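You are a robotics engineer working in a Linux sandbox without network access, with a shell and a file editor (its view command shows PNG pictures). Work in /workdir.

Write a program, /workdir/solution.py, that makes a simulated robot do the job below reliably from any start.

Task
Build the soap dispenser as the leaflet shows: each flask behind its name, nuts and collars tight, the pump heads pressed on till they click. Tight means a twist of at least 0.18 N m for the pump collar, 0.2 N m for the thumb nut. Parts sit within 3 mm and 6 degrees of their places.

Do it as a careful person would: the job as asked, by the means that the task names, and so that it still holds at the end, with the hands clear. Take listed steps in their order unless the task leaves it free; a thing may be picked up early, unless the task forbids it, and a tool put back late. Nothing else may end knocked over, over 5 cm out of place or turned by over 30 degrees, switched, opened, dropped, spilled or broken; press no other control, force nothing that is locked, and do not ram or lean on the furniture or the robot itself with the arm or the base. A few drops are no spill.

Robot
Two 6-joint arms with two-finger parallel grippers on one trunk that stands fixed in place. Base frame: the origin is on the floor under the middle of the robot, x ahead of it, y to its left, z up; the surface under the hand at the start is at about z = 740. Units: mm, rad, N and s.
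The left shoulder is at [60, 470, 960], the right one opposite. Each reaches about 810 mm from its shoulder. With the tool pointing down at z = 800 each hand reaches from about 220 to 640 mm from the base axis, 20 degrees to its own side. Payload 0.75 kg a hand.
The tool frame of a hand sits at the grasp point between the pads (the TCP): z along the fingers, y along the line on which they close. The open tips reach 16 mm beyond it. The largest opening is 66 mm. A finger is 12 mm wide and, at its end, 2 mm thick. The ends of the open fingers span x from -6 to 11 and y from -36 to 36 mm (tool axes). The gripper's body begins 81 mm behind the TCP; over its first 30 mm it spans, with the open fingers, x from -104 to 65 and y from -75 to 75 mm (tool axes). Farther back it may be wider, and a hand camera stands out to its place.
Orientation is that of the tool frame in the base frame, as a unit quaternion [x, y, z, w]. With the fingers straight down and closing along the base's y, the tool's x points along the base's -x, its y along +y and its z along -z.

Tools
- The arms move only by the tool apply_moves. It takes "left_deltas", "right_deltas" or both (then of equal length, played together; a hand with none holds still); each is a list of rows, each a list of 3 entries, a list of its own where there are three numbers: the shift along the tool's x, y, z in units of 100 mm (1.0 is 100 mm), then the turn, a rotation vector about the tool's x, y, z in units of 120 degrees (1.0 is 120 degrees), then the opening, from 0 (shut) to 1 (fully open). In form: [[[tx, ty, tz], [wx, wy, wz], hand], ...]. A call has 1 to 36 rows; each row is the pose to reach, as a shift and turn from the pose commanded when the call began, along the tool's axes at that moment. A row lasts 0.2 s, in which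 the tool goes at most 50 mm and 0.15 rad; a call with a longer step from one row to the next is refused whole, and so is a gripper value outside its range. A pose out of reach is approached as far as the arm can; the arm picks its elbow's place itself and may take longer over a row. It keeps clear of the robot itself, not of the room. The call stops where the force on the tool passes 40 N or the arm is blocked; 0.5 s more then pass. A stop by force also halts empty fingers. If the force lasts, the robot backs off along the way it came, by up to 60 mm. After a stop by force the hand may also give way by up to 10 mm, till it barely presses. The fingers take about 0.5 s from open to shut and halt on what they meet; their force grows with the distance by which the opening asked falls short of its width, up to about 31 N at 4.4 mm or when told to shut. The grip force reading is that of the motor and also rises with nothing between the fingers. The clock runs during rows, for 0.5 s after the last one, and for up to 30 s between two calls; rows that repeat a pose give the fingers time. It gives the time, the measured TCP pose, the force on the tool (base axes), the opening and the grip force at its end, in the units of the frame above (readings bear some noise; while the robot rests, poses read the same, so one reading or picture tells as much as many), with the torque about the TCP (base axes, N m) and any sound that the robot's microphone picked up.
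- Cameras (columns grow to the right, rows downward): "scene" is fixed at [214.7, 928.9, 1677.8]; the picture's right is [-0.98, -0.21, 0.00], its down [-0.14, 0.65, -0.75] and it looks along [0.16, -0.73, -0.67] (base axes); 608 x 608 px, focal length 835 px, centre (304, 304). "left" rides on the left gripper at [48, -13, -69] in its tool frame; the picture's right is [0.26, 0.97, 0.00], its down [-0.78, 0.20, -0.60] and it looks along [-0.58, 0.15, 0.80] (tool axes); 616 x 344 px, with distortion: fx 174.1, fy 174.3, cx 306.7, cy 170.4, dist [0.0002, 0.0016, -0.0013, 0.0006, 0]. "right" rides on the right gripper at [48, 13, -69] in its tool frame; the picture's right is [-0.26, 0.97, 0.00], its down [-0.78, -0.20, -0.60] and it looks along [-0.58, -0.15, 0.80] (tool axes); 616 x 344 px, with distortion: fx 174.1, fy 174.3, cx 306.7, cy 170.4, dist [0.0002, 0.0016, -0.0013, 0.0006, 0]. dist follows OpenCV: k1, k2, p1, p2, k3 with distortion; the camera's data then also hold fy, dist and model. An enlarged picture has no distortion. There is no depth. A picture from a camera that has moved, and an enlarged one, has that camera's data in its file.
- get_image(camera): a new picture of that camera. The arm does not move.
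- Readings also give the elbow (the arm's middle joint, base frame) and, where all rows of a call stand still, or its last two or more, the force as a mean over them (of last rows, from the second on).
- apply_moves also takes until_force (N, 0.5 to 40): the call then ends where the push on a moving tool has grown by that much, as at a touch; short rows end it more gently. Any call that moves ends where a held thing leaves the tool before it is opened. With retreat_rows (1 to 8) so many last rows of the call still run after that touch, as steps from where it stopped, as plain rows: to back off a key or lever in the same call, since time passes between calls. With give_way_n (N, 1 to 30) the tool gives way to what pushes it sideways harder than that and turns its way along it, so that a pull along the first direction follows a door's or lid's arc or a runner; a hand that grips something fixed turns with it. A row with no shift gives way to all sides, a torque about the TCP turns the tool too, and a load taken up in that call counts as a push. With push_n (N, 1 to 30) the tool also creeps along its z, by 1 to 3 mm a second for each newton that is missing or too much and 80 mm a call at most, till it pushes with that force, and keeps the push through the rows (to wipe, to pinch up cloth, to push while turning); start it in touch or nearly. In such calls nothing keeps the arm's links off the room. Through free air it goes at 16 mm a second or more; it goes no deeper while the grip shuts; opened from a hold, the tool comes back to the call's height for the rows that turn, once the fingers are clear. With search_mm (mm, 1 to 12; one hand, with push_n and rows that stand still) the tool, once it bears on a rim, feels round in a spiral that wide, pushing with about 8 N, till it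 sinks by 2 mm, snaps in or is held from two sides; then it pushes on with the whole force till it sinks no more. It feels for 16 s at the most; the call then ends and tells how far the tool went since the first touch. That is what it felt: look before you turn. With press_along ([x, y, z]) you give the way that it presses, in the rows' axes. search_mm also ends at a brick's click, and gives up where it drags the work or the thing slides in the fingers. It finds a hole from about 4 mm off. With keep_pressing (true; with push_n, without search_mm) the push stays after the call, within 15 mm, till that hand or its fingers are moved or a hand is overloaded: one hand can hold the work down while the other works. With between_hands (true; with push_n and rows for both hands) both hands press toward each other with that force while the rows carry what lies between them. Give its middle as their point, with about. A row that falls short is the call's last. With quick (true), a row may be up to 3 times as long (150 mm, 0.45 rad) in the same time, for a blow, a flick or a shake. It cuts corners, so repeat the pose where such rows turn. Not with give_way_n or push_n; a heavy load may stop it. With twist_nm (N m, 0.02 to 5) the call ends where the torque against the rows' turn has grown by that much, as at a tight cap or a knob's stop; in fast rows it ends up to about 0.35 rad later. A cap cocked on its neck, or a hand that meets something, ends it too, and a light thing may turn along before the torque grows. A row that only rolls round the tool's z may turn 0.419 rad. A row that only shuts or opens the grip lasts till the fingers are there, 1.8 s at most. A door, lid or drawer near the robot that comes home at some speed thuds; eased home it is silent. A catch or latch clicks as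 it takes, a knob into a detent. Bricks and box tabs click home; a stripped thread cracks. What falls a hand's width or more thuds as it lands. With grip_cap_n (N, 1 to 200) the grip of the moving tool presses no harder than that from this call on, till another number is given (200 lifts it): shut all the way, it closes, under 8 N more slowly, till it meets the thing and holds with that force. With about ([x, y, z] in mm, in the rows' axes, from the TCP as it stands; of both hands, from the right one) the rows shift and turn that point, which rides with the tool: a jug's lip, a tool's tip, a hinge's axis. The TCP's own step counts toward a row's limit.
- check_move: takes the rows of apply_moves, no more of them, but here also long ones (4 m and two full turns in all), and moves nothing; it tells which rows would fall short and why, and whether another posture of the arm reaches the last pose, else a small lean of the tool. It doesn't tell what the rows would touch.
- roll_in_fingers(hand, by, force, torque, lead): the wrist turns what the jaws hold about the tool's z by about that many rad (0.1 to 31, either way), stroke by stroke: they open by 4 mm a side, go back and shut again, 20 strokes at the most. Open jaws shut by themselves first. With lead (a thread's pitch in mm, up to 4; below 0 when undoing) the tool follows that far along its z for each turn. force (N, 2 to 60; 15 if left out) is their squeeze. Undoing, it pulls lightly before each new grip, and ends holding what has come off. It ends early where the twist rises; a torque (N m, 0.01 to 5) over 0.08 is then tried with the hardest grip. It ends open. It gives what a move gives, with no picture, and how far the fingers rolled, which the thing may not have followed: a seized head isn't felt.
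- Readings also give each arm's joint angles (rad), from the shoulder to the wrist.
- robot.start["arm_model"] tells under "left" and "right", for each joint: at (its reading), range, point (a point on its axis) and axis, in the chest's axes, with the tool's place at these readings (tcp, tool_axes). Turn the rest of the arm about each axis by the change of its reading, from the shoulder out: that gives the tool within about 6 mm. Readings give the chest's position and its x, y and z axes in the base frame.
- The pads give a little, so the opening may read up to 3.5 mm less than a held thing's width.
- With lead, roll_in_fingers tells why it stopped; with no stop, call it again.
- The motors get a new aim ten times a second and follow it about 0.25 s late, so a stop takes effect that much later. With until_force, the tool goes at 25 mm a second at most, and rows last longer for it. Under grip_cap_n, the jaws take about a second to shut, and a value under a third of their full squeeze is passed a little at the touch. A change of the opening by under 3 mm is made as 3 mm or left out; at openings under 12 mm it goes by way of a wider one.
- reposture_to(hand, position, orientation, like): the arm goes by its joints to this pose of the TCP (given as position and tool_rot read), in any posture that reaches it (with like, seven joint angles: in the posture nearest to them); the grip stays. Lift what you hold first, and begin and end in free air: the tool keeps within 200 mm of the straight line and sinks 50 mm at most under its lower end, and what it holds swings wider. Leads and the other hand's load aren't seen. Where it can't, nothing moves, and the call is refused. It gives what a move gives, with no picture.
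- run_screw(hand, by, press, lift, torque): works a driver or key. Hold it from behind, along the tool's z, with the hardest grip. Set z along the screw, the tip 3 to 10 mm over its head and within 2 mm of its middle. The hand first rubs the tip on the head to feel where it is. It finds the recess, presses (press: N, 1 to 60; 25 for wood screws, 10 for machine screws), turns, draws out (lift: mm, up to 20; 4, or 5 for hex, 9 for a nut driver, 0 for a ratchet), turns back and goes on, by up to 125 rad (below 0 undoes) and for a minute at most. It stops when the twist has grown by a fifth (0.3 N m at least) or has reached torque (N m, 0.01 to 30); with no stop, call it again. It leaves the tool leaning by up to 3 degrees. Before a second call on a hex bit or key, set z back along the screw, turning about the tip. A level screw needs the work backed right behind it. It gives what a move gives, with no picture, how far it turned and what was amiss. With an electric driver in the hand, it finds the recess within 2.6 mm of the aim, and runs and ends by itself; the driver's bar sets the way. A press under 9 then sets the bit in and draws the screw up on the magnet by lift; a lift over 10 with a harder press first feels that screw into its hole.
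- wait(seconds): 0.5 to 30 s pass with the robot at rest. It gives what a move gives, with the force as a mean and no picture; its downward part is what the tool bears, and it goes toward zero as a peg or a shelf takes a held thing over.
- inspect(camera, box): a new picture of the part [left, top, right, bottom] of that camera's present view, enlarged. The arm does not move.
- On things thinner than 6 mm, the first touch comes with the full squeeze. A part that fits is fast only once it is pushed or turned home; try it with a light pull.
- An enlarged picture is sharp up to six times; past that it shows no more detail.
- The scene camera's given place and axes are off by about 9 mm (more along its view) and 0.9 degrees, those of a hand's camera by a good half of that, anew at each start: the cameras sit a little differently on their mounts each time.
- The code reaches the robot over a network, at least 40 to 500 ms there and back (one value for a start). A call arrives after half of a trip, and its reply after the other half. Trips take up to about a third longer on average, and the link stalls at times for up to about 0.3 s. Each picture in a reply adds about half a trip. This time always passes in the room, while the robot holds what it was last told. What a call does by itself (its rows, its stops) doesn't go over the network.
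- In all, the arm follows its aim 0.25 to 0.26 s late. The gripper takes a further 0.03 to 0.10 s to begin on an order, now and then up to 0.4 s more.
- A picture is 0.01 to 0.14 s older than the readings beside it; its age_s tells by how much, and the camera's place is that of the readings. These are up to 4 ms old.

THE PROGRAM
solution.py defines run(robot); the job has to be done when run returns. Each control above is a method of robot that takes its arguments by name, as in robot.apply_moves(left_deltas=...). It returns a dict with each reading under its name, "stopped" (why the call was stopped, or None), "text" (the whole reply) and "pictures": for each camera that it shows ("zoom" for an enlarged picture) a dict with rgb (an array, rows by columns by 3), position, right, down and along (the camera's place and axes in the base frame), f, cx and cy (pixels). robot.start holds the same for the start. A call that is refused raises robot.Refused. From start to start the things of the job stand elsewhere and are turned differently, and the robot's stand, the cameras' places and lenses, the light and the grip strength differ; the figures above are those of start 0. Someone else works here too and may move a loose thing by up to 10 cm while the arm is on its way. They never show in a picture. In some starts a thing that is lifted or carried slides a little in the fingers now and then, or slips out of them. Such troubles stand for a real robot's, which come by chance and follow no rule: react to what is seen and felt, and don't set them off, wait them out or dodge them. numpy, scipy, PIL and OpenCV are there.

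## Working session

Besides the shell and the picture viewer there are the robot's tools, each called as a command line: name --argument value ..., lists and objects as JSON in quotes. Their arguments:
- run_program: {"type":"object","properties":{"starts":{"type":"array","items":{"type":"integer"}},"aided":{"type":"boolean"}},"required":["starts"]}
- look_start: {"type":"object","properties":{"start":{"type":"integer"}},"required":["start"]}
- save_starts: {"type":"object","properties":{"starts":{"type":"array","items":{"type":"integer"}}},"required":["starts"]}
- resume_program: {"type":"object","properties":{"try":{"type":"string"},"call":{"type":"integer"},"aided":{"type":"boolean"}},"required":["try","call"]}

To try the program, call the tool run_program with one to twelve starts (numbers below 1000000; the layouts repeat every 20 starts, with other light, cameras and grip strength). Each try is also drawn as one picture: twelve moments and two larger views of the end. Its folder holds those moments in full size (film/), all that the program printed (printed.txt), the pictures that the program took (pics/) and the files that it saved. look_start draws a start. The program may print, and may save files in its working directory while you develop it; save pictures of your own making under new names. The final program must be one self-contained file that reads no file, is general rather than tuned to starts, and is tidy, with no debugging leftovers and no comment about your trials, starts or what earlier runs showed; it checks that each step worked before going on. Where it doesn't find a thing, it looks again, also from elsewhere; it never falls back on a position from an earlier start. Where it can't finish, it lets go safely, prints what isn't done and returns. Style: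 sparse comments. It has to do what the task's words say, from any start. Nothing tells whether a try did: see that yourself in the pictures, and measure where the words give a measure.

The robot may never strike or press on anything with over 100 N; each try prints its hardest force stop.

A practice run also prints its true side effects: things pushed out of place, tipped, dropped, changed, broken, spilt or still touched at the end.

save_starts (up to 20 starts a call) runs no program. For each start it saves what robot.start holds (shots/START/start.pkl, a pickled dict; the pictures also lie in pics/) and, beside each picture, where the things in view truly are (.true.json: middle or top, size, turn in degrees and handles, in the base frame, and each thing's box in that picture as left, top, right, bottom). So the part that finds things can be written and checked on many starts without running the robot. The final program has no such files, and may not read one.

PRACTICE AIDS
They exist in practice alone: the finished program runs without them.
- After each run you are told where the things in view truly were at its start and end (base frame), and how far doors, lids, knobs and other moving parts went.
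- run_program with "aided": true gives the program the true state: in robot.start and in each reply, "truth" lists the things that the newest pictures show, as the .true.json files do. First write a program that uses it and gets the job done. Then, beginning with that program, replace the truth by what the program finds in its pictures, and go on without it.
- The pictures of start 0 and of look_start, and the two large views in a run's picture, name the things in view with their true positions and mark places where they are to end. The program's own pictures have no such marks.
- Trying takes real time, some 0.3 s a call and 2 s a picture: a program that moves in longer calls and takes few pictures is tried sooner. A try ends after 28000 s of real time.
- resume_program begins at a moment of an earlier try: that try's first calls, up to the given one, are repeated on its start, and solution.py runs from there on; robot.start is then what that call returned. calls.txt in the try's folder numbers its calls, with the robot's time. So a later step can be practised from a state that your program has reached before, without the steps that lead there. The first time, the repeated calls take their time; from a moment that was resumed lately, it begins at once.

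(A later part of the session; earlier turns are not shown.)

```bash
cd /workdir && cat src/60_plan.py
```

```text
# Planning

class Grasps:
    """How a kind of part is handled.

    grips lists where the fingertips close on it, with the azimuth; poses are the hand's, by tilt and grip.
    Heights count from its seat: it is free at clear, meets a rim at entry and may be let go below slack.
    """
    TIPS = np.array([2.0, 0.0, 16.0])

    def __init__(self, grips, width, spare, clear, entry, slack, tilts=(10, 20, 30, 37, 44), best_tilt=35):
        self.width, self.opening, self.least = width, width + 2 * spare, max(width - 4.5, 0.8)
        self.clear, self.entry, self.slack = clear, entry, slack
        self.poses = np.array([[aim(point, rad(azimuth), rad(tilt), self.TIPS) for point, azimuth in grips] for tilt in tilts])
        self.bias = ((np.array(tilts)[:, None] - best_tilt) / 25.0) ** 2


def all_round(z):
    return [((0, 0, z), azimuth) for azimuth in range(0, 360, 10)]


DETOUR_COST = 2.5
STEEP = (10, 20, 30, 37, 44, 52, 60)
GRASPS = {
    'tray': Grasps([((x, -42 * m, 7), 90 * m) for x in (-19.8, 19.8) for m in (-1, 1)],
                   width=2.5, spare=8, clear=20, entry=4.3, slack=2.6, best_tilt=20),
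    'flask': Grasps(all_round(99), width=24, spare=8, clear=52, entry=35.3, slack=5, tilts=STEEP, best_tilt=30),
    'yoke': Grasps([((0, 0, -0.5), 90), ((0, 0, -0.5), -90)],
                   width=41.4, spare=7, clear=40, entry=24, slack=4.5, tilts=(30, 37, 44), best_tilt=40),
    'nut': Grasps(all_round(6), width=26.3, spare=6, clear=24, entry=7.1, slack=3),
    'insert': Grasps(all_round(106.5), width=13.9, spare=8, clear=115, entry=36, slack=5, tilts=STEEP),
    'collar': Grasps(all_round(6), width=33.4, spare=5, clear=32, entry=11, slack=2.8),
    'head': Grasps([grip for grip in all_round(12) if abs(grip[1] % 180 - 90) > 50],
                   width=24.9, spare=6, clear=28, entry=10.4, slack=2.8)}


def reach_cost(arm, H):
    q = arm.calibration.joints(H)
    cost = (np.maximum(1.0 - q[..., 2], 0) / 0.4) ** 2 + (q[..., 3] / 1.3) ** 2 + (np.maximum(0.6 - q[..., 4], 0) / 0.3) ** 2
    return np.where(np.all((q > LOW_LIMITS) & (q < HIGH_LIMITS), axis=-1), cost, np.inf)


def room_cost(relief, H, opening, floor=BOARD_TOP):
    """A cost for how near the hand comes to things at each pose and on its way straight up."""
    skin = hand_skin(opening)
    points = apply(H, skin)
    points[..., 2] -= 0.8 + 0.04 * (16 - skin[:, 2])
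    cost = np.where(points[..., 2].min(1) < floor, np.inf, 0.0)
    for margin, penalty in ((1.5, np.inf), (3, 3.0), (6, 1.5), (9, 0.8), (15, 0.4)):
        cost[np.any(points[..., 2] < relief.height(points, margin), axis=1)] += penalty
    return cost


def pose_cost(arm, relief, H, opening, clear):
    flat = H.reshape(-1, 4, 4)
    cost = np.maximum(reach_cost(arm, flat), reach_cost(arm, raised(flat, clear)))
    free = np.isfinite(cost)
    if free.any():
        cost[free] += room_cost(relief, flat[free], opening)
    return cost.reshape(H.shape[:-2])


class Move:
    """One arm takes a thing with the hand at grasp, in the thing's frame, and sets it down at target."""

    def __init__(self, cost, thing=None, arm=None, grasp=None, target=None):
        self.cost, self.thing, self.arm, self.grasp, self.target = cost, thing, arm, grasp, target
        self.direct = True


def plan_move(arm, relief, thing, source, target):
    grasps = GRASPS[thing.kind]
    taking = pose_cost(arm, relief, source @ grasps.poses, grasps.opening, grasps.clear) + grasps.bias
    if not np.isfinite(taking).any():
        return Move(np.inf)
    if thing.period is None:
        setting = pose_cost(arm, relief, target @ grasps.poses, grasps.opening, grasps.clear)
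        tilt = np.argmin(taking.min(1) + setting.min(1))
        take, put = taking[tilt].argmin(), setting[tilt].argmin()
        return Move(taking[tilt, take] + setting[tilt, put], thing, arm, grasps.poses[tilt, take],
                    target @ upright(0, 0, 0, rad(10) * (put - take)))
    moves = []
    for yaw in np.arange(0, 6.28, thing.period):
        turned = target @ upright(0, 0, 0, yaw)
        cost = taking + pose_cost(arm, relief, turned @ grasps.poses, grasps.opening, grasps.clear)
        moves.append(Move(cost.min(), thing, arm, grasps.poses[np.unravel_index(cost.argmin(), cost.shape)], turned))
    return min(moves, key=lambda move: move.cost)


def resting_places(scene, relief, thing):
    """Where the thing can be set down for a while, to change hands or grips."""
    if thing.kind == 'insert':
        seats = [upright(0, y, INSERT_SEAT) for y in POCKETS]
        return [T for T in seats if all(norm((T - other.T)[:3, 3]) > 10 for other in scene.standing() if other.kind == 'insert')]
    yaws = np.arange(0, thing.period, np.pi / 4) if thing.period else [0.0]
    places = [upright(x, y, BOARD_TOP, yaw) for x, y, yaw in grid((-190, -140), (-130, -40, 40, 130), yaws)]
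    return [T for T in places if relief.height(apply(T, thing.skin), 15).max() < BOARD_TOP]


def plan(scene, arms, thing, target):
    """The first move on the cheapest way to the target."""
    relief = scene.relief([thing])

    def best(source, end):
        return min((plan_move(arm, relief, thing, source, end) for arm in arms), key=lambda move: move.cost)

    move = best(thing.T, target)
    if move.cost > DETOUR_COST + 0.5:
        places = [T for T in resting_places(scene, relief, thing) if norm((T - target)[:3, 3]) > 10]
        for rest, T in sorted(((best(T, target).cost + DETOUR_COST, T) for T in places), key=lambda entry: entry[0]):
            if rest >= move.cost:
                break
            first = best(thing.T, T)
            first.cost, first.direct = first.cost + rest, False
            move = min(move, first, key=lambda option: option.cost)
    return move


def plan_strokes(scene, arms, thing, seat):
    """The grasp from which a clockwise stroke goes best, with the angle of that stroke."""
    relief, grasps, options = scene.relief([thing]), GRASPS[thing.kind], []
    for arm in arms:
        cost = pose_cost(arm, relief, seat @ grasps.poses, grasps.opening, 10) + 0.5 * grasps.bias
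        worst = cost
        for steps in range(1, 13):
            worst = np.maximum(worst, np.roll(cost, steps, axis=1))
            grasp = grasps.poses[np.unravel_index(worst.argmin(), worst.shape)]
            options.append((Move(worst.min() + 25 / steps, thing, arm, grasp, seat), rad(10) * steps))
    return min(options, key=lambda option: option[0].cost)
```

```bash
cd /workdir && cat src/70_work.py
```

```text
# Handling parts

LEFT_KINDS, RIGHT_KINDS = ('tray', 'flask'), ('nut', 'head', 'collar')
SNUG, TIGHT = 0.15, 0.28


class Worker:
    """The two arms and what they know of the board."""

    def __init__(self, robot):
        self.scene = Scene()
        self.arms = self.left, self.right = Arm(robot, 'left'), Arm(robot, 'right')
        self.active = None

    def use(self, arm):
        """Clears the other arm out of the way."""
        if self.active is not arm:
            self.park(self.right if arm is self.left else self.left)
            self.active = arm

    def park(self, arm):
        q = arm.chain.inverse(aim((330, -480 * arm.chain.sign, 1050), 0, 0))
        if np.abs(arm.q - q).max() > 0.1:
            self.travel(arm, arm.calibration.hand(q))

    def travel(self, arm, H):
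        """Goes up, over everything and down to the hand pose H."""
        relief, start = self.scene.relief(), arm.hand
        skin = hand_skin(max(arm.width, arm.opening))[::3]
        if arm.held:
            skin = np.vstack([skin, apply(arm.load, arm.held.skin)])
        tall = any(thing.kind == 'flask' and not thing.placed and thing is not arm.held for thing in self.scene.things)
        floor = NECK_TOP if tall else 780
        for level in range(780, 1200, 15):
            ends = [raised(T, max(0, level - apply(T, skin)[:, 2].min())) for T in (start, H)]
            over = np.linspace(arm.joints(ends[0]), arm.joints(ends[1]), 25)
            points = apply(np.array([arm.calibration.hand(q) for q in over]), skin)
            if np.all(points[..., 2] > np.maximum(relief.height(points, 24), floor) + 22):
                break
        up, down = arm.line(start, ends[0]), arm.line(ends[1], H)
        rows = arm.rows(up + [over[-1]] + down, 32)
        arm.play(rows)

    def look(self, arm, points):
        """Pictures of the whole view and of the points, after which the calibration is fresh."""
        views = [arm.picture(), arm.picture(points)]
        self.scene.sight(arm, views)
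        return views

    def view_from(self, arm, spot, azimuth, tilt, distance):
        """Turns the camera on a spot; azimuth counts from straight ahead toward the other arm."""
        self.use(arm)
        arm.opening = FULL_WIDTH
        anchor = arm.mount[:3, 3] * (1, 0, 1) + distance * np.array([-0.24, 0, 0.97])
        self.travel(arm, aim(spot, arm.chain.sign * rad(azimuth), rad(tilt), anchor))

    def calibrate(self, arm):
        """Finds the stand, the camera's place on the hand and the joints' offsets."""
        scene, side = self.scene, -arm.chain.sign
        for spot in ((-40, 0, 770), (-80, 60 * side, 770), (0, -30 * side, 790)):
            self.view_from(arm, spot, 25, 20, 370)
            views = [arm.picture(), arm.picture(grid((-160, 80), (-200, 200), [770]))]
            mount = calibrate_mount(arm, views[0])
            if mount.share > 0.75:
                arm.mount = inv(mount.T)
                seen = scene.locate(arm, views)
                if seen.share > 0.66 and seen.count > 500:
                    scene.take_in(arm, seen)
                    break
        else:
            return False
        for spot, azimuth, tilt, distance in (((-20, 0, 790), 45, 35, 260), ((-20, 60 * side, 790), 5, 35, 260),
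                                              ((-130, 0, 760), 20, 8, 310)):
            self.view_from(arm, spot, azimuth, tilt, distance)
            self.look(arm, np.array(spot) + grid((-90, 90), (-120, 120), [0]))
        return True

    def survey(self, arm, spot, azimuth, tilt, wanted):
        """Checks the loose things in view, and searches for the missing ones of the wanted kinds."""
        scene = self.scene
        self.view_from(arm, spot, azimuth, tilt, 310)
        views = self.look(arm, np.array(spot) + grid((-110, 110), (-130, 130), [0]))
        for thing in scene.standing():
            if not thing.placed and scene.visible(arm, views[0], apply(thing.T, thing.core)).all():
                seen = scene.match_resting(arm, views, thing, thing.T, 2.0)
                if seen.share < 0.7 and seen.count > 0:
                    seen = self.examine(arm, thing, thing.T)
                    if seen.share < 0.55 and seen.count > 0:
                        thing.T, thing.landmark = None, False
        missed = set()
        for thing in scene.things:
            if thing.T is None and thing.kind in wanted and thing.name not in missed:
                for T in scene.candidates(arm, views, thing):
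                    seen = self.examine(arm, thing, T)
                    if seen.share > 0.7 and seen.count > 60:
                        thing.T = upright(*seen.T[:2, 3], T[2, 3], yaw_of(seen.T))
                        break
                else:
                    missed.add(thing.name)

    def examine(self, arm, thing, T):
        return self.scene.match_resting(arm, [arm.picture(apply(T, thing.skin))], thing, T)

    def find(self, name):
        """Looks from one place after another until loose things of this name have been seen."""
        wanted = self.scene.loose(name)
        kind = wanted[0].kind
        near = [(arm, (-130, -240 * arm.chain.sign, 760), 10, 8) for arm in self.arms]
        far = [(arm, (-20, -245 * arm.chain.sign, 790), 10, 18) for arm in self.arms]
        middle = [(arm, (-150, -30 * arm.chain.sign, 760), 25, 10) for arm in self.arms]
        aslant = [(arm, (-60, -280 * arm.chain.sign, 770), 50, 10) for arm in self.arms]
        places = (far + near if kind in ('flask', 'insert') else near + far) + middle + aslant
        known = [thing.T[:2, 3] for thing in wanted if thing.T is not None]
        if known:
            places.sort(key=lambda place: norm(place[1][:2] - np.mean(known, axis=0)))
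        else:
            places.sort(key=lambda place: (place[0] is self.left) != (kind in LEFT_KINDS))
        for arm, spot, azimuth, tilt in places:
            self.survey(arm, spot, azimuth, tilt, (LEFT_KINDS if arm is self.left else RIGHT_KINDS) + (kind,))
            found = [thing for thing in wanted if thing.T is not None]
            if found:
                return found
        raise Trouble(f'no {name} was found')

    def reach_for(self, move):
        """Brings the open fingers round the thing."""
        arm, thing, grasps = move.arm, move.thing, GRASPS[move.thing.kind]
        self.use(arm)
        arm.opening = grasps.opening
        over = min(thing.skin[:, 2].max() - apply(move.grasp, Grasps.TIPS)[2] + 6, 25)
        self.travel(arm, raised(thing.T @ move.grasp, over + 32))
        for close in (False, True):
            views = self.look(arm, apply(thing.T, thing.skin))
            seen = self.scene.match_resting(arm, views, thing, thing.T, 2.0 if close else 3.0)
            if seen.share < 0.6 or seen.count < 40:
                thing.T, thing.landmark = None, False
                raise Trouble(f'the {thing.name} is not where it was')
            thing.T = seen.T if lean_of(thing.T) > 0.03 else upright(*seen.T[:3, 3], yaw_of(seen.T))
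            if not close:
                arm.move(arm.line(arm.hand, raised(thing.T @ move.grasp, over)), 10)
        arm.lower(Grasps.TIPS, apply(thing.T @ move.grasp, Grasps.TIPS), 1.0)

    @staticmethod
    def clasp(arm, thing):
        grasps = GRASPS[thing.kind]
        arm.grip(0)
        if not grasps.least < arm.width < grasps.width + 1.5:
            arm.grip(grasps.opening)
            raise Trouble(f'the fingers missed the {thing.name}')

    def take(self, move):
        arm, thing = move.arm, move.thing
        self.reach_for(move)
        miss = inv(arm.hand) @ thing.T @ move.grasp
        self.clasp(arm, thing)
        centred = pose(apply(miss, Grasps.TIPS) * (1, 0, 1), rot_y(rotvec(miss[:3, :3])[1])) @ pose(-Grasps.TIPS)
        arm.held, arm.load, arm.clicked = thing, centred @ inv(move.grasp), False
        thing.T, thing.landmark = None, False

    def check_load(self, arm):
        """Sees how the thing sits in the fingers, where it may have slid."""
        thing = arm.held
        views = self.look(arm, apply(arm.hand @ arm.load, thing.skin))
        side = np.array([0.3, 0.004]) if thing.kind == 'tray' else np.array([1, 0.02])
        fits = []
        for shift, turn in ((2, 0.05), (6, 0.2)):
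            spread = [shift, side[0], shift, side[1], turn, side[1]]
            fits.append(self.scene.match(arm, views, thing, arm.hand @ arm.load, arm.hand @ pose(Grasps.TIPS), spread))
            if fits[0].share > 0.72:
                break
        seen = max(fits, key=lambda seen: seen.share)
        if seen.share < 0.5:
            raise Trouble(f'the {thing.name} has slipped')
        arm.load = inv(arm.hand) @ seen.T

    def hover(self, arm, target):
        """Takes the held thing over the target and lines it up."""
        height = GRASPS[arm.held.kind].clear
        self.travel(arm, raised(target @ inv(arm.load), height + 14))
        self.check_load(arm)
        arm.move(arm.line(arm.hand, raised(target @ inv(arm.load), height)), 8)
        self.check_load(arm)
        if arm.held.period:
            arm.turn_to(target @ inv(arm.load), Grasps.TIPS, 1.5)

    @staticmethod
    def sink(arm, point, goal, entry, patience):
        """Lowers a point of the hand toward the goal until it goes no further; gives its height."""
        error, idle = apply(arm.hand, point) - goal, 0.0
        for _ in range(40):
            down = np.clip(0.5 * error[2], 2.2, 7) if error[2] < entry - 8 else 2.2
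            arm.shift(np.r_[-0.65 * error[:2], -down])
            before, error = error, apply(arm.hand, point) - goal
            idle = idle + down if before[2] - error[2] < 0.2 * down else 0.0
            if idle > (4 if error[2] < 2 else patience) or error[2] < -3:
                break
        return error[2]

    @staticmethod
    def wiggle(arm, point):
        """Slides a blocked thing round in widening loops; tells whether it has dropped."""
        start, out = apply(arm.hand, point), arm.outward()
        across, offset = np.cross(UP, out), np.zeros(3)
        for k, size in enumerate((3, 4, 5, 6, 7, 8, 9.5, 11)):
            angles = np.linspace(0, 3 * np.pi, 13)[1:] + k * np.pi
            loop = np.outer(size * np.cos(angles), across) + np.outer((0.8 + 0.3 * size) * np.sin(angles), out)
            arm.shift(*(loop - offset))
            offset, moved = loop[-1], apply(arm.hand, point) - start
            if moved[2] < -1.8 or abs(moved @ across) > 4:
                break
        arm.shift(-offset)
        return apply(arm.hand, point)[2] < start[2] - 1.8

    def feel_in(self, arm, target, entry):
        """Lowers the held thing by feel; tells whether it went home."""
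        kind, slack = arm.held.kind, GRASPS[arm.held.kind].slack
        lead = apply(inv(arm.load), Grasps.TIPS) * (1, 1, 0) if kind == 'tray' else 70 * UP * (kind == 'insert')
        point, goal = apply(arm.load, lead), apply(target, lead)
        # The tray goes in with its gripped corner well inside the rails and is then drawn against them.
        corner = np.sign(goal - target[:3, 3]) * (1, 1, 0) * (kind == 'tray' and entry > 0)
        arm.lower(point, goal - 1.2 * corner, entry + 3)
        height = self.sink(arm, point, goal - 1.2 * corner, entry, 4)
        for _ in range(4):
            if height < slack or not entry or not self.wiggle(arm, point):
                break
            height = self.sink(arm, point, goal - 1.2 * corner, entry, 11)
        if height < slack and corner.any():
            for _ in range(5):
                arm.shift(0.55 * (goal + 3 * corner - apply(arm.hand, point)) * (1, 1, 0) - 0.5 * UP)
        return height < slack

    def let_go(self, arm, thing):
        arm.relax()
        arm.grip(GRASPS[thing.kind].opening)
        if arm.held:
            arm.held, thing.T = None, arm.hand @ arm.load
        arm.move(arm.line(arm.hand, raised(arm.hand, 35)), 12)

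    def set_down(self, move):
        arm, kind = move.arm, move.thing.kind
        for _ in range(3):
            self.hover(arm, move.target)
            if self.feel_in(arm, move.target, GRASPS[kind].entry if move.direct or kind == 'insert' else 0):
                return True
        return False

    def sits(self, arm, thing, seat):
        """Looks where the thing has come to rest, if need be from a second place; tells whether that is the seat."""
        left = thing.T
        for afar in (False, True):
            if afar:
                self.view_from(arm, apply(seat, thing.middle), 25, 25, 170 + thing.radius)
            views = self.look(arm, np.vstack([apply(T, thing.skin) for T in (seat, left)]))
            seen = self.scene.match_resting(arm, views, thing, seat, 1.5, 1.0)
            if seen.share < 0.85:
                other = self.scene.match_resting(arm, views, thing, left, 3.0, 3.0, 0.06)
                seen = other if other.share > seen.share + 0.08 else seen
            thing.T = seen.T if seen.share > 0.55 and seen.count > 30 else None
            off = inv(seat) @ seen.T
            if thing.T is not None and np.abs(off[:2, 3]).max() < 2.6 and off[2, 3] < 2.6 and lean_of(off) < 0.04:
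                thing.T = upright(*seen.T[:2, 3], seat[2, 3], yaw_of(seen.T))
                return True
        return False

    def back_off(self):
        """After a mishap: finds out whether the hand still holds anything, and lifts it."""
        arm = self.active
        if arm.held:
            arm.grip(0)
            if arm.width < GRASPS[arm.held.kind].least:
                arm.held = None
        if not arm.held:
            arm.grip(min(max(arm.width + 10, arm.opening), FULL_WIDTH))
        arm.move(arm.line(arm.hand, raised(arm.hand, 35)), 12)

    def screw(self, thing, seat, turns):
        """Turns a nut or collar down, stroke by stroke, until it withstands the tightening twist."""
        move, stroke = plan_strokes(self.scene, self.arms, thing, seat)
        arm, grasps = move.arm, GRASPS[thing.kind]
        if arm is None or not np.isfinite(move.cost):
            raise Trouble(f'no hand can turn the {thing.name}')
        thing.T = pose(thing.T[:3, 3])
        self.reach_for(move)
        turned, snug = 0.0, False
        while turned < 2 * np.pi * turns:
            self.clasp(arm, thing)
            H, axis = thing.T @ move.grasp, thing.T[:3, 3]
            angle, rate_of_turn, limit = (min(stroke, 0.8), 0.05, TIGHT) if snug else (stroke, 0.14, SNUG)
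            stopped = not arm.move(arm.arc(raised(H, -3), axis, -angle), turn=rate_of_turn, twist_nm=limit)
            if stopped and snug:
                break
            angle = wrap(azimuth_of(H) - azimuth_of(arm.hand))
            turned, snug = turned + max(angle, 0.3), stopped
            if stopped:
                arm.relax()
            rows = [arm.command] + arm.rows(arm.arc(about(axis, upright(0, 0, 0, -angle)) @ H, axis, angle), turn=0.14)
            arm.play(rows, [grasps.opening] * len(rows))
            seen = self.scene.match_resting(arm, [arm.picture(apply(thing.T, thing.skin))], thing, thing.T, 1.0, 2.0)
            if seen.share > 0.6:
                thing.T = pose(seen.T[:3, 3])
        self.let_go(arm, thing)
        return turned < 2 * np.pi * turns

    @staticmethod
    def press(arm):
        """Presses the held head straight down, harder and harder until it clicks."""
        rest, push = arm.q + arm.lead(arm.q, np.zeros(6)), arm.strain(arm.load[:3, 3], -UP)
        for force in (8, 14, 19, 23, 27, 31, 35):
            if arm.clicked:
                break
            arm.play([rest + (force - 2) * push, rest + force * push])
        arm.play([rest + part * force * push for part in (0.7, 0.4, 0.1)])
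        return arm.clicked
```

```bash
cd /workdir && cat src/80_job.py src/90_run.py
```

```text
# The job

NUT_START, NUT_SEAT, COLLAR_START, COLLAR_SEAT, HEAD_SEAT = 865.0, 859.1, 872.9, 866.9, 898.6
MIDDLE_FIRST = (1, 0, 2)


class Job(Worker):
    def __init__(self, robot):
        super().__init__(robot)
        self.mishaps = Trouble, robot.Refused
        self.seats = {}

    def persist(self, attempt, tries, failure):
        """Repeats an attempt until it succeeds."""
        troubled = False
        for _ in range(tries):
            try:
                if troubled:
                    self.back_off()
                troubled = False
                if attempt():
                    return
            except self.mishaps as mishap:
                troubled = True
                print('Trying again:', mishap)
        raise Trouble(failure)

    def put(self, name, seat):
        """Brings a loose part of this name to the seat; a head is pressed on as well."""
        move = None

        def attempt():
            nonlocal move
            if not self.active.held:
                choices = [move.thing] if move and move.thing.T is not None else self.find(name)
                move = min((plan(self.scene, self.arms, thing, seat) for thing in choices), key=lambda m: m.cost)
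                if not np.isfinite(move.cost):
                    move = None
                    raise Trouble(f'no hand can take the {name}')
                self.take(move)
            arm, thing = move.arm, move.thing
            home = self.set_down(move)
            fast = thing.kind != 'head' or move.direct and home and self.press(arm)
            self.let_go(arm, thing)
            return self.sits(arm, thing, move.target) and move.direct and fast

        self.persist(attempt, 8, f'the {name} did not go into its place')
        thing = move.thing
        thing.placed, thing.landmark = True, thing.kind in ('flask', 'yoke')
        self.seats[thing] = move.target
        return thing

    def tighten(self, thing, height, turns):
        seat = upright(*thing.T[:2, 3], height)

        def attempt():
            if thing.T is None:
                thing.T = seat
            tight = self.screw(thing, seat, turns + 2)
            for arm in self.arms:
                arm.calibration.loosen(1.0)
            return self.sits(self.active, thing, seat) and tight

        self.persist(attempt, 4, f'the {thing.name} did not get tight')
        self.seats[thing] = seat

    def point_spout(self, head):
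        """Turns a head that does not point over the tray."""
        seat = self.seats[head]

        def attempt():
            if head.T is None:
                head.T = seat
            elif abs(yaw_of(head.T)) < rad(2.5):
                return True
            relief = self.scene.relief([head])
            move = min((plan_move(arm, relief, head, head.T, seat) for arm in self.arms), key=lambda m: m.cost)
            self.reach_for(move)
            arm, aligned = move.arm, about(head.T[:3, 3], upright(0, 0, 0, -yaw_of(head.T))) @ move.arm.hand
            self.clasp(arm, head)
            arm.turn_to(aligned, Grasps.TIPS)
            self.let_go(arm, head)
            return self.sits(arm, head, seat) and abs(yaw_of(head.T)) < rad(3.5)

        self.persist(attempt, 3, 'a spout does not point over the tray')

    def placed(self, kind):
        """The parts of this kind on the stand, from left to right."""
        return sorted((thing for thing in self.seats if thing.kind == kind), key=lambda thing: -self.seats[thing][1, 3])

    def find_stand(self):
        for arm in (self.right, self.left):
            self.persist(lambda: self.calibrate(arm), 2, f'the {arm.side} camera did not find the stand')

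    def set_tray(self):
        self.put('tray', upright(TRAY_X, 0, PLATE_TOP))

    def set_flasks(self):
        for name, y in zip(FLASKS, POCKETS):
            self.put(name, upright(0, y, PLATE_TOP))

    def set_yoke(self):
        x, y = 0.7 * np.mean([flask.T[:2, 3] for flask in self.placed('flask')], axis=0)
        self.put('yoke', upright(x, y, POST_TOP))

    def screw_nuts(self):
        for y in STUDS:
            self.tighten(self.put('nut', upright(0, y, NUT_START)), NUT_SEAT, 6)

    def set_inserts(self):
        for flask in self.placed('flask'):
            self.put('insert', upright(*flask.T[:2, 3], INSERT_SEAT))

    def screw_collars(self):
        for k in MIDDLE_FIRST:
            necks = self.placed('flask')[k], self.placed('insert')[k]
            x, y = np.mean([thing.T[:2, 3] for thing in necks], axis=0)
            self.tighten(self.put('collar', upright(x, y, COLLAR_START)), COLLAR_SEAT, 3)

    def press_heads(self):
        for k in MIDDLE_FIRST:
            self.point_spout(self.put('head', upright(*self.placed('collar')[k].T[:2, 3], HEAD_SEAT)))

    def clear_hands(self):
        for arm in self.arms:
            self.park(arm)

    def give_up(self):
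        """Sets down what the hand still holds and takes both hands away."""
        arm = self.active
        try:
            self.back_off()
            if arm.held:
                thing = arm.held
                relief, grasp = self.scene.relief(), inv(arm.load)[None]
                places = resting_places(self.scene, relief, thing) or [upright(-170, 0, BOARD_TOP)]
                place = min(places, key=lambda T: pose_cost(arm, relief, T @ grasp, arm.width + 10, 20)[0])
                self.travel(arm, raised(place @ inv(arm.load), GRASPS[thing.kind].clear))
                self.feel_in(arm, place, 0)
                self.let_go(arm, thing)
            self.clear_hands()
        except self.mishaps as mishap:
            print('The hands are not clear:', mishap)

    def steps(self):
        return [('finding the stand', self.find_stand), ('the drip tray', self.set_tray), ('the flasks', self.set_flasks),
                ('the yoke', self.set_yoke), ('the thumb nuts', self.screw_nuts), ('the pump inserts', self.set_inserts),
                ('the collars', self.screw_collars), ('the pump heads', self.press_heads), ('clearing the hands', self.clear_hands)]


def run(robot):
    job = Job(robot)
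    steps = job.steps()
    for k, (_, step) in enumerate(steps):
        try:
            step()
        except job.mishaps as mishap:
            print('Giving up:', mishap)
            print('Not done:', ', '.join(name for name, _ in steps[k:]))
            job.give_up()
            return
    print('The soap dispenser is built.')
```

```bash
cd /workdir && cat src/30_vision.py && cat w/dv.py && cat w/mock.py && cat w/ed.py w/build.py
```

```text
# Pictures

class View:
    """One undistorted picture with its edge strengths."""

    def __init__(self, picture):
        self.rgb = np.ascontiguousarray(picture['rgb'])
        self.f, self.centre = picture['f'], np.array([picture['cx'], picture['cy']]) - 0.5
        self.size = np.array(self.rgb.shape[1::-1])
        self.read = pose(picture['position'], np.c_[picture['right'], picture['down'], picture['along']])
        self.read[:3, :3] = Rotation.from_matrix(self.read[:3, :3]).as_matrix()
        self.tone = cv2.GaussianBlur(self.rgb.astype(np.float32) + 45, (0, 0), 0.7)
        self.fields = {}

    def project(self, X):
        return X[..., :2] / np.maximum(X[..., 2:], 1.0) * self.f + self.centre

    def inside(self, uv, border=3):
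        return np.all((uv >= border) & (uv < self.size - 1 - border), axis=-1)

    def outline(self, X, D, number, spacing):
        """Thins edge points (camera frame) to the spacing; gives their indices, pixels and normals."""
        uv = self.project(X)
        along = self.project(X + D) - uv
        step = norm(along, axis=1)
        stride = np.clip(np.round(spacing / np.maximum(step, 1e-3)), 1, 1000).astype(int)
        keep = np.flatnonzero((X[:, 2] > 15) & self.inside(uv) & (step > 0.02) & (number % stride == stride // 2))
        along = along[keep] / step[keep, None]
        return keep, uv[keep], np.c_[-along[:, 1], along[:, 0]]

    def crossings(self, uv, normal, reach):
        """Offsets and strengths of the edges that lie across each normal."""
        s = np.arange(-reach - 2, reach + 3, dtype=np.float32)
        profile = 0
        for side in (-1.5, 0, 1.5):
            start = uv + side * np.c_[normal[:, 1], -normal[:, 0]]
            x, y = [(start[:, k, None] + s * normal[:, k, None]).astype(np.float32) for k in (0, 1)]
            profile = profile + cv2.remap(self.tone, x, y, cv2.INTER_LINEAR, borderMode=cv2.BORDER_REPLICATE)
        slope = (profile[:, 2:] - profile[:, :-2]) / 2
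        g = np.sqrt(slope.mean(2) ** 2 + 2 * slope.var(2))
        a, b, c = g[:, :-2], g[:, 1:-1], g[:, 2:]
        strength = b / profile[:, 2:-2].mean(2)
        peak = (b > a) & (b >= c) & (strength > 0.011)
        offset = s[2:-2] + 0.5 * (a - c) / np.minimum(a - 2 * b + c, -1e-9) * peak
        return offset, strength * peak

    def field(self, blur):
        """Edge evidence for eight directions, spread by blur pixels."""
        if blur not in self.fields:
            gx, gy = [cv2.Sobel(np.log(self.tone), -1, *d, scale=0.125) for d in ((1, 0), (0, 1))]
            xx, yy, xy = (gx * gx).mean(2), (gy * gy).mean(2), (gx * gy).mean(2)
            angle = 0.5 * np.arctan2(2 * xy, xx - yy)
            strength = np.clip((np.sqrt(xx + yy) - 0.008) / 0.03, 0, 1)
            layers = []
            for k in range(8):
                e = strength * np.maximum(np.cos(2 * angle - k * np.pi / 4), 0) ** 4
                e = cv2.GaussianBlur(e, (0, 0), blur) - 0.8 * cv2.GaussianBlur(e, (0, 0), 3 * blur + 2)
                layers.append(np.minimum(e * max(1, 0.8 * blur), 0.6))
            self.fields[blur] = np.array(layers, np.float32)
        return self.fields[blur]


def seen_edges(shape, T, others):
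    """The shape's edge points that a camera sees; T and the poses in others are in its frame."""
    eye = inv(T)[:3, 3]
    P, D, number = shape.edges(eye)
    keep = np.flatnonzero(~shape.hides(eye, P, -0.25))
    for other, place, grow in others:
        back = inv(place)
        keep = keep[~other.hides(back[:3, 3], apply(back @ T, P[keep]), grow)]
    return P[keep], D[keep], number[keep]


def rate(view, shape, T, others, candidates, blur, points=250):
    """How well the edges seen at T fit the picture at each of the candidate poses."""
    P, D, number = seen_edges(shape, T, others)
    keep = view.outline(apply(T, P), D @ T[:3, :3].T, number, 2.0)[0]
    if len(keep) < 6:
        return np.zeros(len(candidates))
    keep = keep[np.linspace(0, len(keep) - 1, min(points, len(keep))).astype(int)]
    P, D, field = P[keep].astype(np.float32), D[keep].astype(np.float32), view.field(blur)
    scores = []
    for k in range(0, len(candidates), 1000):
        C = candidates[k:k + 1000].astype(np.float32)
        R = C[:, :3, :3].transpose(0, 2, 1)
        X = P @ R + C[:, None, :3, 3]
        uv = view.project(X)
        along = view.project(X + D @ R) - uv
        layer = np.round(np.arctan2(along[..., 0], -along[..., 1]) * 8 / np.pi).astype(int) % 8
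        ok = view.inside(uv, 1) & (X[..., 2] > 15)
        u, v = np.moveaxis(np.where(ok[..., None], uv + 0.5, 0).astype(int), 2, 0)
        scores.append((field[layer, v, u] * ok).mean(1))
    return np.concatenate(scores)


class Fit:
    """A pose in the camera's frame, with the share and count of edge points found and the uncertainty."""

    def __init__(self, T, share, count, cov):
        self.T, self.share, self.count, self.cov = T, share, count, cov


def fit(views, shape, T, others, frame, spread, reaches, prior=None):
    """Moves the shape onto the pictures' edges.

    The six degrees of freedom are those of frame; spread gives their deviations or covariance about prior.
    reaches are the search distances in turn, in pixels of the whole picture.
    """
    to_frame = inv(frame)
    prior = T if prior is None else prior
    stiff = inv(spread if np.ndim(spread) == 2 else np.diag(np.square(spread)))
    for turn, reach in enumerate(reaches):
        if turn % 3 == 0:
            P, D, number = seen_edges(shape, T, others)
        X = apply(T, P)
        sets, taken = [], np.zeros(len(P), bool)
        for view in sorted(views, key=lambda v: -v.f):
            keep, uv, normal = view.outline(X, D @ T[:3, :3].T, number, 4.0)
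            fresh = ~taken[keep]
            taken |= view.inside(view.project(X), 8)
            if fresh.any():
                wide = max(reach * view.f / 175, 1.6)
                sets.append((view, P[keep[fresh]], uv[fresh], normal[fresh], wide,
                             *view.crossings(uv[fresh], normal[fresh], int(wide + 1.5))))
        if not sets:
            return Fit(T, 0.0, 0, inv(stiff))
        for narrow in (0.7, 0.5, 0.4, 0.33):
            H, b = stiff.copy(), -stiff @ untwist(to_frame @ T @ inv(prior) @ frame)
            found = total = 0
            for view, points, uv, normal, wide, offset, strength in sets:
                X = apply(T, points)
                scale = view.f / X[:, 2]
                miss = offset - np.einsum('ij,ij->i', view.project(X) - uv, normal)[:, None]
                floor = np.hypot(0.5, 0.12 * scale)
                window = np.maximum(wide * narrow, floor)[:, None]
                merit = np.sqrt(np.minimum(strength, 0.1) * 10) * np.exp(-0.5 * (miss / window) ** 2)
                best = np.arange(len(X)), merit.argmax(1)
                miss, weight = miss[best], merit[best] / (8 * floor ** 2)
                g = np.c_[normal, -np.einsum('ij,ij->i', normal, X[:, :2]) / X[:, 2]] * scale[:, None]
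                g = g @ frame[:3, :3]
                J = np.c_[g, np.cross(apply(to_frame, X), g)]
                H += J.T @ (J * weight[:, None])
                b += J.T @ (weight * miss)
                found += np.sum((weight > 0) & (np.abs(miss) < 2 * floor))
                total += len(X)
            T = frame @ twist(np.linalg.solve(H, b)) @ to_frame @ T
    return Fit(T, found / total, found, inv(H))
# development layer: logging, overlays, checkpoints
import pickle,time,base64,zlib,traceback
np.set_printoptions(precision=1,suppress=True,linewidth=200)
_p=print
DV=dict(n=0,clock=0,k=0,t0=time.time())
def print(*a): _p('[%d %.0fs]'%(DV['n'],DV['clock']),*a,file=open('out.txt','a'),flush=True)
def T6(T): return untwist(T)*[1,1,1,57.3,57.3,57.3]
def v3(x): return ' '.join('%.1f'%a for a in x)
class Counting:
    def __init__(s,r): s.r=r;s.start=r.start;s.Refused=r.Refused
    def __getattr__(s,name):
        f=getattr(s.r,name)
        def g(**k):
            t0=time.time();rep=f(**k);DV[name]=DV.get(name,0)+time.time()-t0;DV['n']+=1;DV['clock']=rep.get('clock',DV['clock'])
            if 'truth' in rep: DV['truth']=rep['truth']
            t=rep.get('text','')
            if name!='inspect':
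                open('calls.log','a').write('#%d %s %s\n%s\n'%(DV['n'],name,{a:(len(b) if 'deltas' in a else b) for a,b in k.items()},t))
            for l in t.split('\n'):
                if 'heard' in l or name!='inspect' and not l.startswith(('clock','left_','right_','chest')) and 'joints allow' not in l and l.strip(): print('   TEXT',l[:150])
            return rep
        return g
def overlay(view,shape,T,others,tag):
    im=(255*(view.rgb[:,:,::-1]/255.)**.7).astype('uint8').copy()
    P,D,n=seen_edges(shape,T,others)
    for u,v in np.round(view.outline(apply(T,P),D@T[:3,:3].T,n,4)[1]).astype(int): im[v,u:u+2]=(0,0,255)
    DV['k']+=1;cv2.imwrite('o%04d_%d_%s.jpg'%(DV['n'],DV['k']%10,tag),im,[1,85])
_match=Scene.match
def match(self,arm,views,thing,T,frame,spread):
    seen=_match(self,arm,views,thing,T,frame,spread)
    if not DV.get('survey') or len(views)==1:
        print('  match',thing.name,'%.2f/%d'%(seen.share,seen.count),v3(T6(inv(frame)@seen.T@inv(T)@frame)),'@',v3(T[:3,3]))
        overlay(views[-1],thing.shape,inv(arm.camera)@seen.T,self.blockers(arm,thing),thing.kind)
    return seen
Scene.match=match
_sight=Scene.sight;_noise=Scene.noise
def noise(arm,seen): DV['seen']=seen;return _noise(arm,seen)
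Scene.noise=staticmethod(noise)
def sight(self,arm,views):
    H=arm.hand;g=_sight(self,arm,views);s=DV['seen']
    print('  sight',arm.side,g,'%.2f/%d'%(s.share,s.count),v3(apply(arm.hand,(0,0,30))-apply(H,(0,0,30))),'|',v3(T6(arm.hand@inv(H))[3:]))
    if not g: overlay(views[0],self.landmarks(),s.T,self.blockers(arm),'bad')
    return g
Scene.sight=sight
def trace(cls,name,before=None,after=None):
    f=getattr(cls,name);static=isinstance(cls.__dict__.get(name),staticmethod)
    def g(*a,**k):
        b=a if static else a[1:]
        if before: print(name,before(*b))
        r=f(*a,**k)
        if after: print(name,'->',r,after(*b))
        return r
    setattr(cls,name,staticmethod(g) if static else g)
def ft(A): return 'F %s T %s'%(v3(A.reply[A.side+'_ft_force']),A.reply[A.side+'_wrist_torque'])
trace(Worker,'reach_for',lambda m:'%s %s cost %.1f direct %s tilt %.0f az %.0f at %s'%(m.thing.name,m.arm.side,m.cost,m.direct,deg(np.arccos(-m.grasp[2,2])),deg(azimuth_of(m.thing.T@m.grasp)),v3(m.thing.T[:3,3])),
      lambda m:v3(apply(m.arm.hand,Grasps.TIPS)-apply(m.thing.T@m.grasp,Grasps.TIPS)))
trace(Worker,'take',None,lambda m:'width %.1f'%m.arm.width)
trace(Worker,'sits',None,lambda A,th,seat:'%s %s'%(th.name,'lost' if th.T is None else v3(T6(inv(seat)@th.T))))
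trace(Worker,'press',None,lambda A:v3(T6(A.hand@A.load))+' '+ft(A))
trace(Worker,'back_off',lambda:'')
trace(Worker,'screw',None,lambda th,*a:th.name)
trace(Job,'put',lambda name,seat:'%s %s ========'%(name,v3(seat[:3,3])))
_survey=Worker.survey
def survey(self,arm,spot,*a):
    print('survey',arm.side,spot);DV['survey']=1
    try: _survey(self,arm,spot,*a)
    finally: DV['survey']=0
Worker.survey=survey
_feel=Worker.feel_in;_shift=Arm.shift;_move=Arm.move
def shift(self,*a):
    _shift(self,*a)
    if DV.get('feel') is not None: DV['tr']+='|'+'w'*(len(a)>1)+v3(apply(self.hand,DV['feel'][1])-DV['feel'][0])
Arm.shift=shift
def move(self,*a,**k):
    a0=azimuth_of(self.hand);r=_move(self,*a,**k)
    if 'twist_nm' in k: print('  stroke',k['twist_nm'],r,'%.0f'%deg(wrap(a0-azimuth_of(self.hand))),'tips',v3(apply(self.hand,Grasps.TIPS)),ft(self),self.width)
    return r
Arm.move=move
def feel_in(self,arm,target,entry):
    p=apply(inv(arm.load),Grasps.TIPS)*(1,1,0) if arm.held.kind=='tray' else 70*UP*(arm.held.kind=='insert')
    print('  pose err',v3(T6(inv(target)@arm.hand@arm.load)),'az %.0f'%deg(azimuth_of(arm.hand)));DV['feel']=apply(target,p),apply(arm.load,p);DV['tr']='';r=None
    try: r=_feel(self,arm,target,entry);return r
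    finally: DV['feel']=None;print('  feel',arm.held.kind,r,DV['tr'],'rot',v3(T6(inv(target)@arm.hand@arm.load)[3:]))
Worker.feel_in=feel_in
def checkpoint(W,tag):
    th=W.scene.things;ix=lambda t:None if t is None else th.index(t)
    st=dict(n=DV['n'],things=[{k:v for k,v in t.__dict__.items() if k in('T','placed','landmark')} for t in th],active=W.active and W.active.side,seats={ix(t):T for t,T in W.seats.items()},tag=tag,
      arms=[dict({k:getattr(A,k) for k in('command','opening','load','size','mount','q','width','clicked')},held=ix(A.held),cal={k:getattr(A.calibration,k) for k in('start','last','state','cov')},lens=(A.lens.f,A.lens.centre)) for A in W.arms])
    pickle.dump(st,open('ck_%s.pkl'%tag,'wb'));print('CHECKPOINT',tag,DV['n'])
def worker(robot):
    robot=Counting(robot)
    if 'STATE' not in globals(): return Job(robot)
    st=pickle.loads(zlib.decompress(base64.b64decode(STATE)))
    st=min(st,key=lambda s:sum(np.abs(Chain(sd).forward(a['q'])[:3,3]-robot.start[sd+'_position']).max() for sd,a in zip(('left','right'),s['arms'])))
    W=Job.__new__(Job);W.scene=Scene();DV['n']=st['n'];W.arms=[];W.mishaps=Trouble,robot.Refused;DV['tag']=st['tag']
    W.seats={W.scene.things[i]:T for i,T in st['seats'].items()}
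    for t,d in zip(W.scene.things,st['things']): t.__dict__.update(d)
    for side,d in zip(('left','right'),st['arms']):
        A=Arm.__new__(Arm);A.robot,A.side,A.chain=robot,side,Chain(side);A.__dict__.update(d)
        A.held=None if d['held'] is None else W.scene.things[d['held']]
        A.calibration=Calibration(A.chain,np.eye(4));A.calibration.__dict__.update(d['cal'])
        A.lens=View.__new__(View);A.lens.f,A.lens.centre=d['lens'];A.reply=robot.start;W.arms.append(A)
    W.left,W.right=W.arms;W.active=st['active'] and getattr(W,st['active']);return W
def steps(W,skip=()):
    S=W.steps();names=[f.__name__ for _,f in S]
    for _,f in S[names.index(DV['tag'])+1 if 'tag' in DV else 0:]:
        if f.__name__ in skip: continue
        try: f()
        except Trouble as t:
            print('STEP FAILED',f.__name__,t)
            if W.active.held: W.let_go(W.active,W.active.held)
        checkpoint(W,f.__name__)
def main(W): steps(W)
def run(robot):
    try: main(worker(robot))
    except Exception: print(traceback.format_exc())
    print('END real %.0f'%(time.time()-DV['t0']),'moves %.0f pics %.0f'%(DV.get('apply_moves',0),DV.get('inspect',0)))
# offline smoke test of solution.py: perfect kinematic arm, vision stubbed. usage: mock.py layout
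import sys,pickle,os,json,time
import numpy as np
lay=int(sys.argv[1]);os.makedirs('/tmp/mock',exist_ok=True);os.chdir('/tmp/mock');os.system('rm -f /tmp/mock/*')
L={};exec(open('/workdir/w/lib.py').read(),L)
exec(compile(open('/workdir/solution.py').read(),'solution.py','exec'))
st=pickle.load(open(f'/workdir/shots/{lay}/start.pkl','rb'));B=L['board0'](L['truth0'](lay));PARTS=L['named0'](lay)
class Mock:
    class Refused(Exception): pass
    def __init__(s):
        s.start=st;s.r=dict(st);s.t=0;s.tw=0;s.floor=None;s.want=20
        s.cmd={k:pose(st[k+'_position'],Rotation.from_quat(st[k+'_tool_rot']).as_matrix()) for k in('left','right')}
    def inspect(s,camera,box): s.t+=.15;return {'pictures':{'zoom':st['pictures'][camera]},'text':''}
    def apply_moves(s,**k):
        sd='left' if 'left_deltas' in k else 'right';rows=k[sd+'_deltas'];json.dumps(k);assert 1<=len(rows)<=36
        P=[np.eye(4)]+[twist(np.r_[np.array(r[0])*100,np.array(r[1])*rad(120)]) for r in rows]
        for a,b in zip(P,P[1:]):
            d=untwist(inv(a)@b);assert norm(d[:3])<=50 and norm(d[3:])<=.15,d
        assert all(0<=r[2]<=1 for r in rows)
        T=s.cmd[sd]=s.cmd[sd]@P[-1];s.t+=.2*len(rows)+.7;r=s.r=dict(s.r);r['stopped']=None;r['text']='';r['clock']=s.t
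        if s.floor: T=raised(T,max(0,s.floor(T)))
        if 'twist_nm' in k:
            s.tw+=1
            if s.tw%8 in(6,7,0): r['stopped']='twist';r['text']='twist'
        if 'push' in os.environ.get('M','')+'push' and getattr(s,'pushing',0): r['text']='heard: snap'
        r[sd+'_position']=list(T[:3,3]);r[sd+'_tool_rot']=list(Rotation.from_matrix(T[:3,:3]).as_quat());r[sd+'_grip_width']=max(66*rows[-1][2],s.want-1.5)
        return r
M=Mock()
def cal(self,arm):
    arm.calibration=Calibration(arm.chain,B);self.view_from(arm,(-40,0,770),25,20,370);return True
Worker.calibrate=cal
Scene.sight=lambda *a:True
Scene.match=lambda self,arm,views,thing,T,*a,**k:Fit(T,1.0,200,np.eye(6)*1e-4)
def sv(self,arm,spot,az,tilt,wanted):
    self.view_from(arm,spot,az,tilt,310)
    for t in self.scene.things:
        if t.T is None and t.kind in wanted and not any(a.held is t for a in self.arms):
            for i,(n,k,T) in enumerate(PARTS):
                if k==t.kind and (k!='flask' or n==t.name): t.T=T;PARTS.pop(i);break
Worker.survey=sv
_tk=Worker.reach_for
def tk(self,m): M.want=GRASPS[m.thing.kind].width;M.pushing=0;return _tk(self,m)
Worker.reach_for=tk
_sk=Worker.sink
def sk(arm,point,goal,*a,**k):
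    M.floor=lambda T:goal[2]-apply(T@HAND_IN_TOOL,point)[2]
    try: return _sk(arm,point,goal,*a,**k)
    finally: M.floor=None;M.cmd[arm.side]=arm.chain.forward(arm.q);arm.command=arm.q.copy()
Worker.sink=staticmethod(sk)
_st=Arm.strain
def stn(self,*a): M.pushing=1;return _st(self,*a)*0
Arm.strain=stn
t0=time.time();run(M);sys.stdout.write('sim %.0f s, cpu %.0f s\n'%(M.t,time.time()-t0))
if os.path.exists('out.txt'): os.system('grep -A25 Traceback out.txt; tail -%s out.txt | cut -c1-200'%(sys.argv[2] if len(sys.argv)>2 else 2))
import re
def sub(f,a,b):
    s=open(f).read();assert s.count(a)==1,(f,a,s.count(a));open(f,'w').write(s.replace(a,b))
def cut(f,a,b,new):
    s=open(f).read();i=s.index(a);j=s.index(b,i) if b else len(s);open(f,'w').write(s[:i]+new+s[j:])
import glob,sys,base64,zlib,pickle
s=''.join(open(f).read() for f in sorted(glob.glob('/workdir/src/*.py')))
st=[pickle.load(open(f,'rb')) for f in sys.argv[1:] if f.endswith('.pkl')]
if st: s+='\nSTATE=%r\n'%base64.b64encode(zlib.compress(pickle.dumps(st)));print('calls',[a['n'] for a in st])
for f in sys.argv[1:]:
    if f.endswith('.py'): s+='\n\n'+open(f).read()
compile(s,'s','exec');open('/workdir/solution.py','w').write(s)
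```

```bash
cd /workdir; diff src_018/70_work.py src/70_work.py | head; diff src_018/80_job.py src/80_job.py | head
```

```text
(no output)
```

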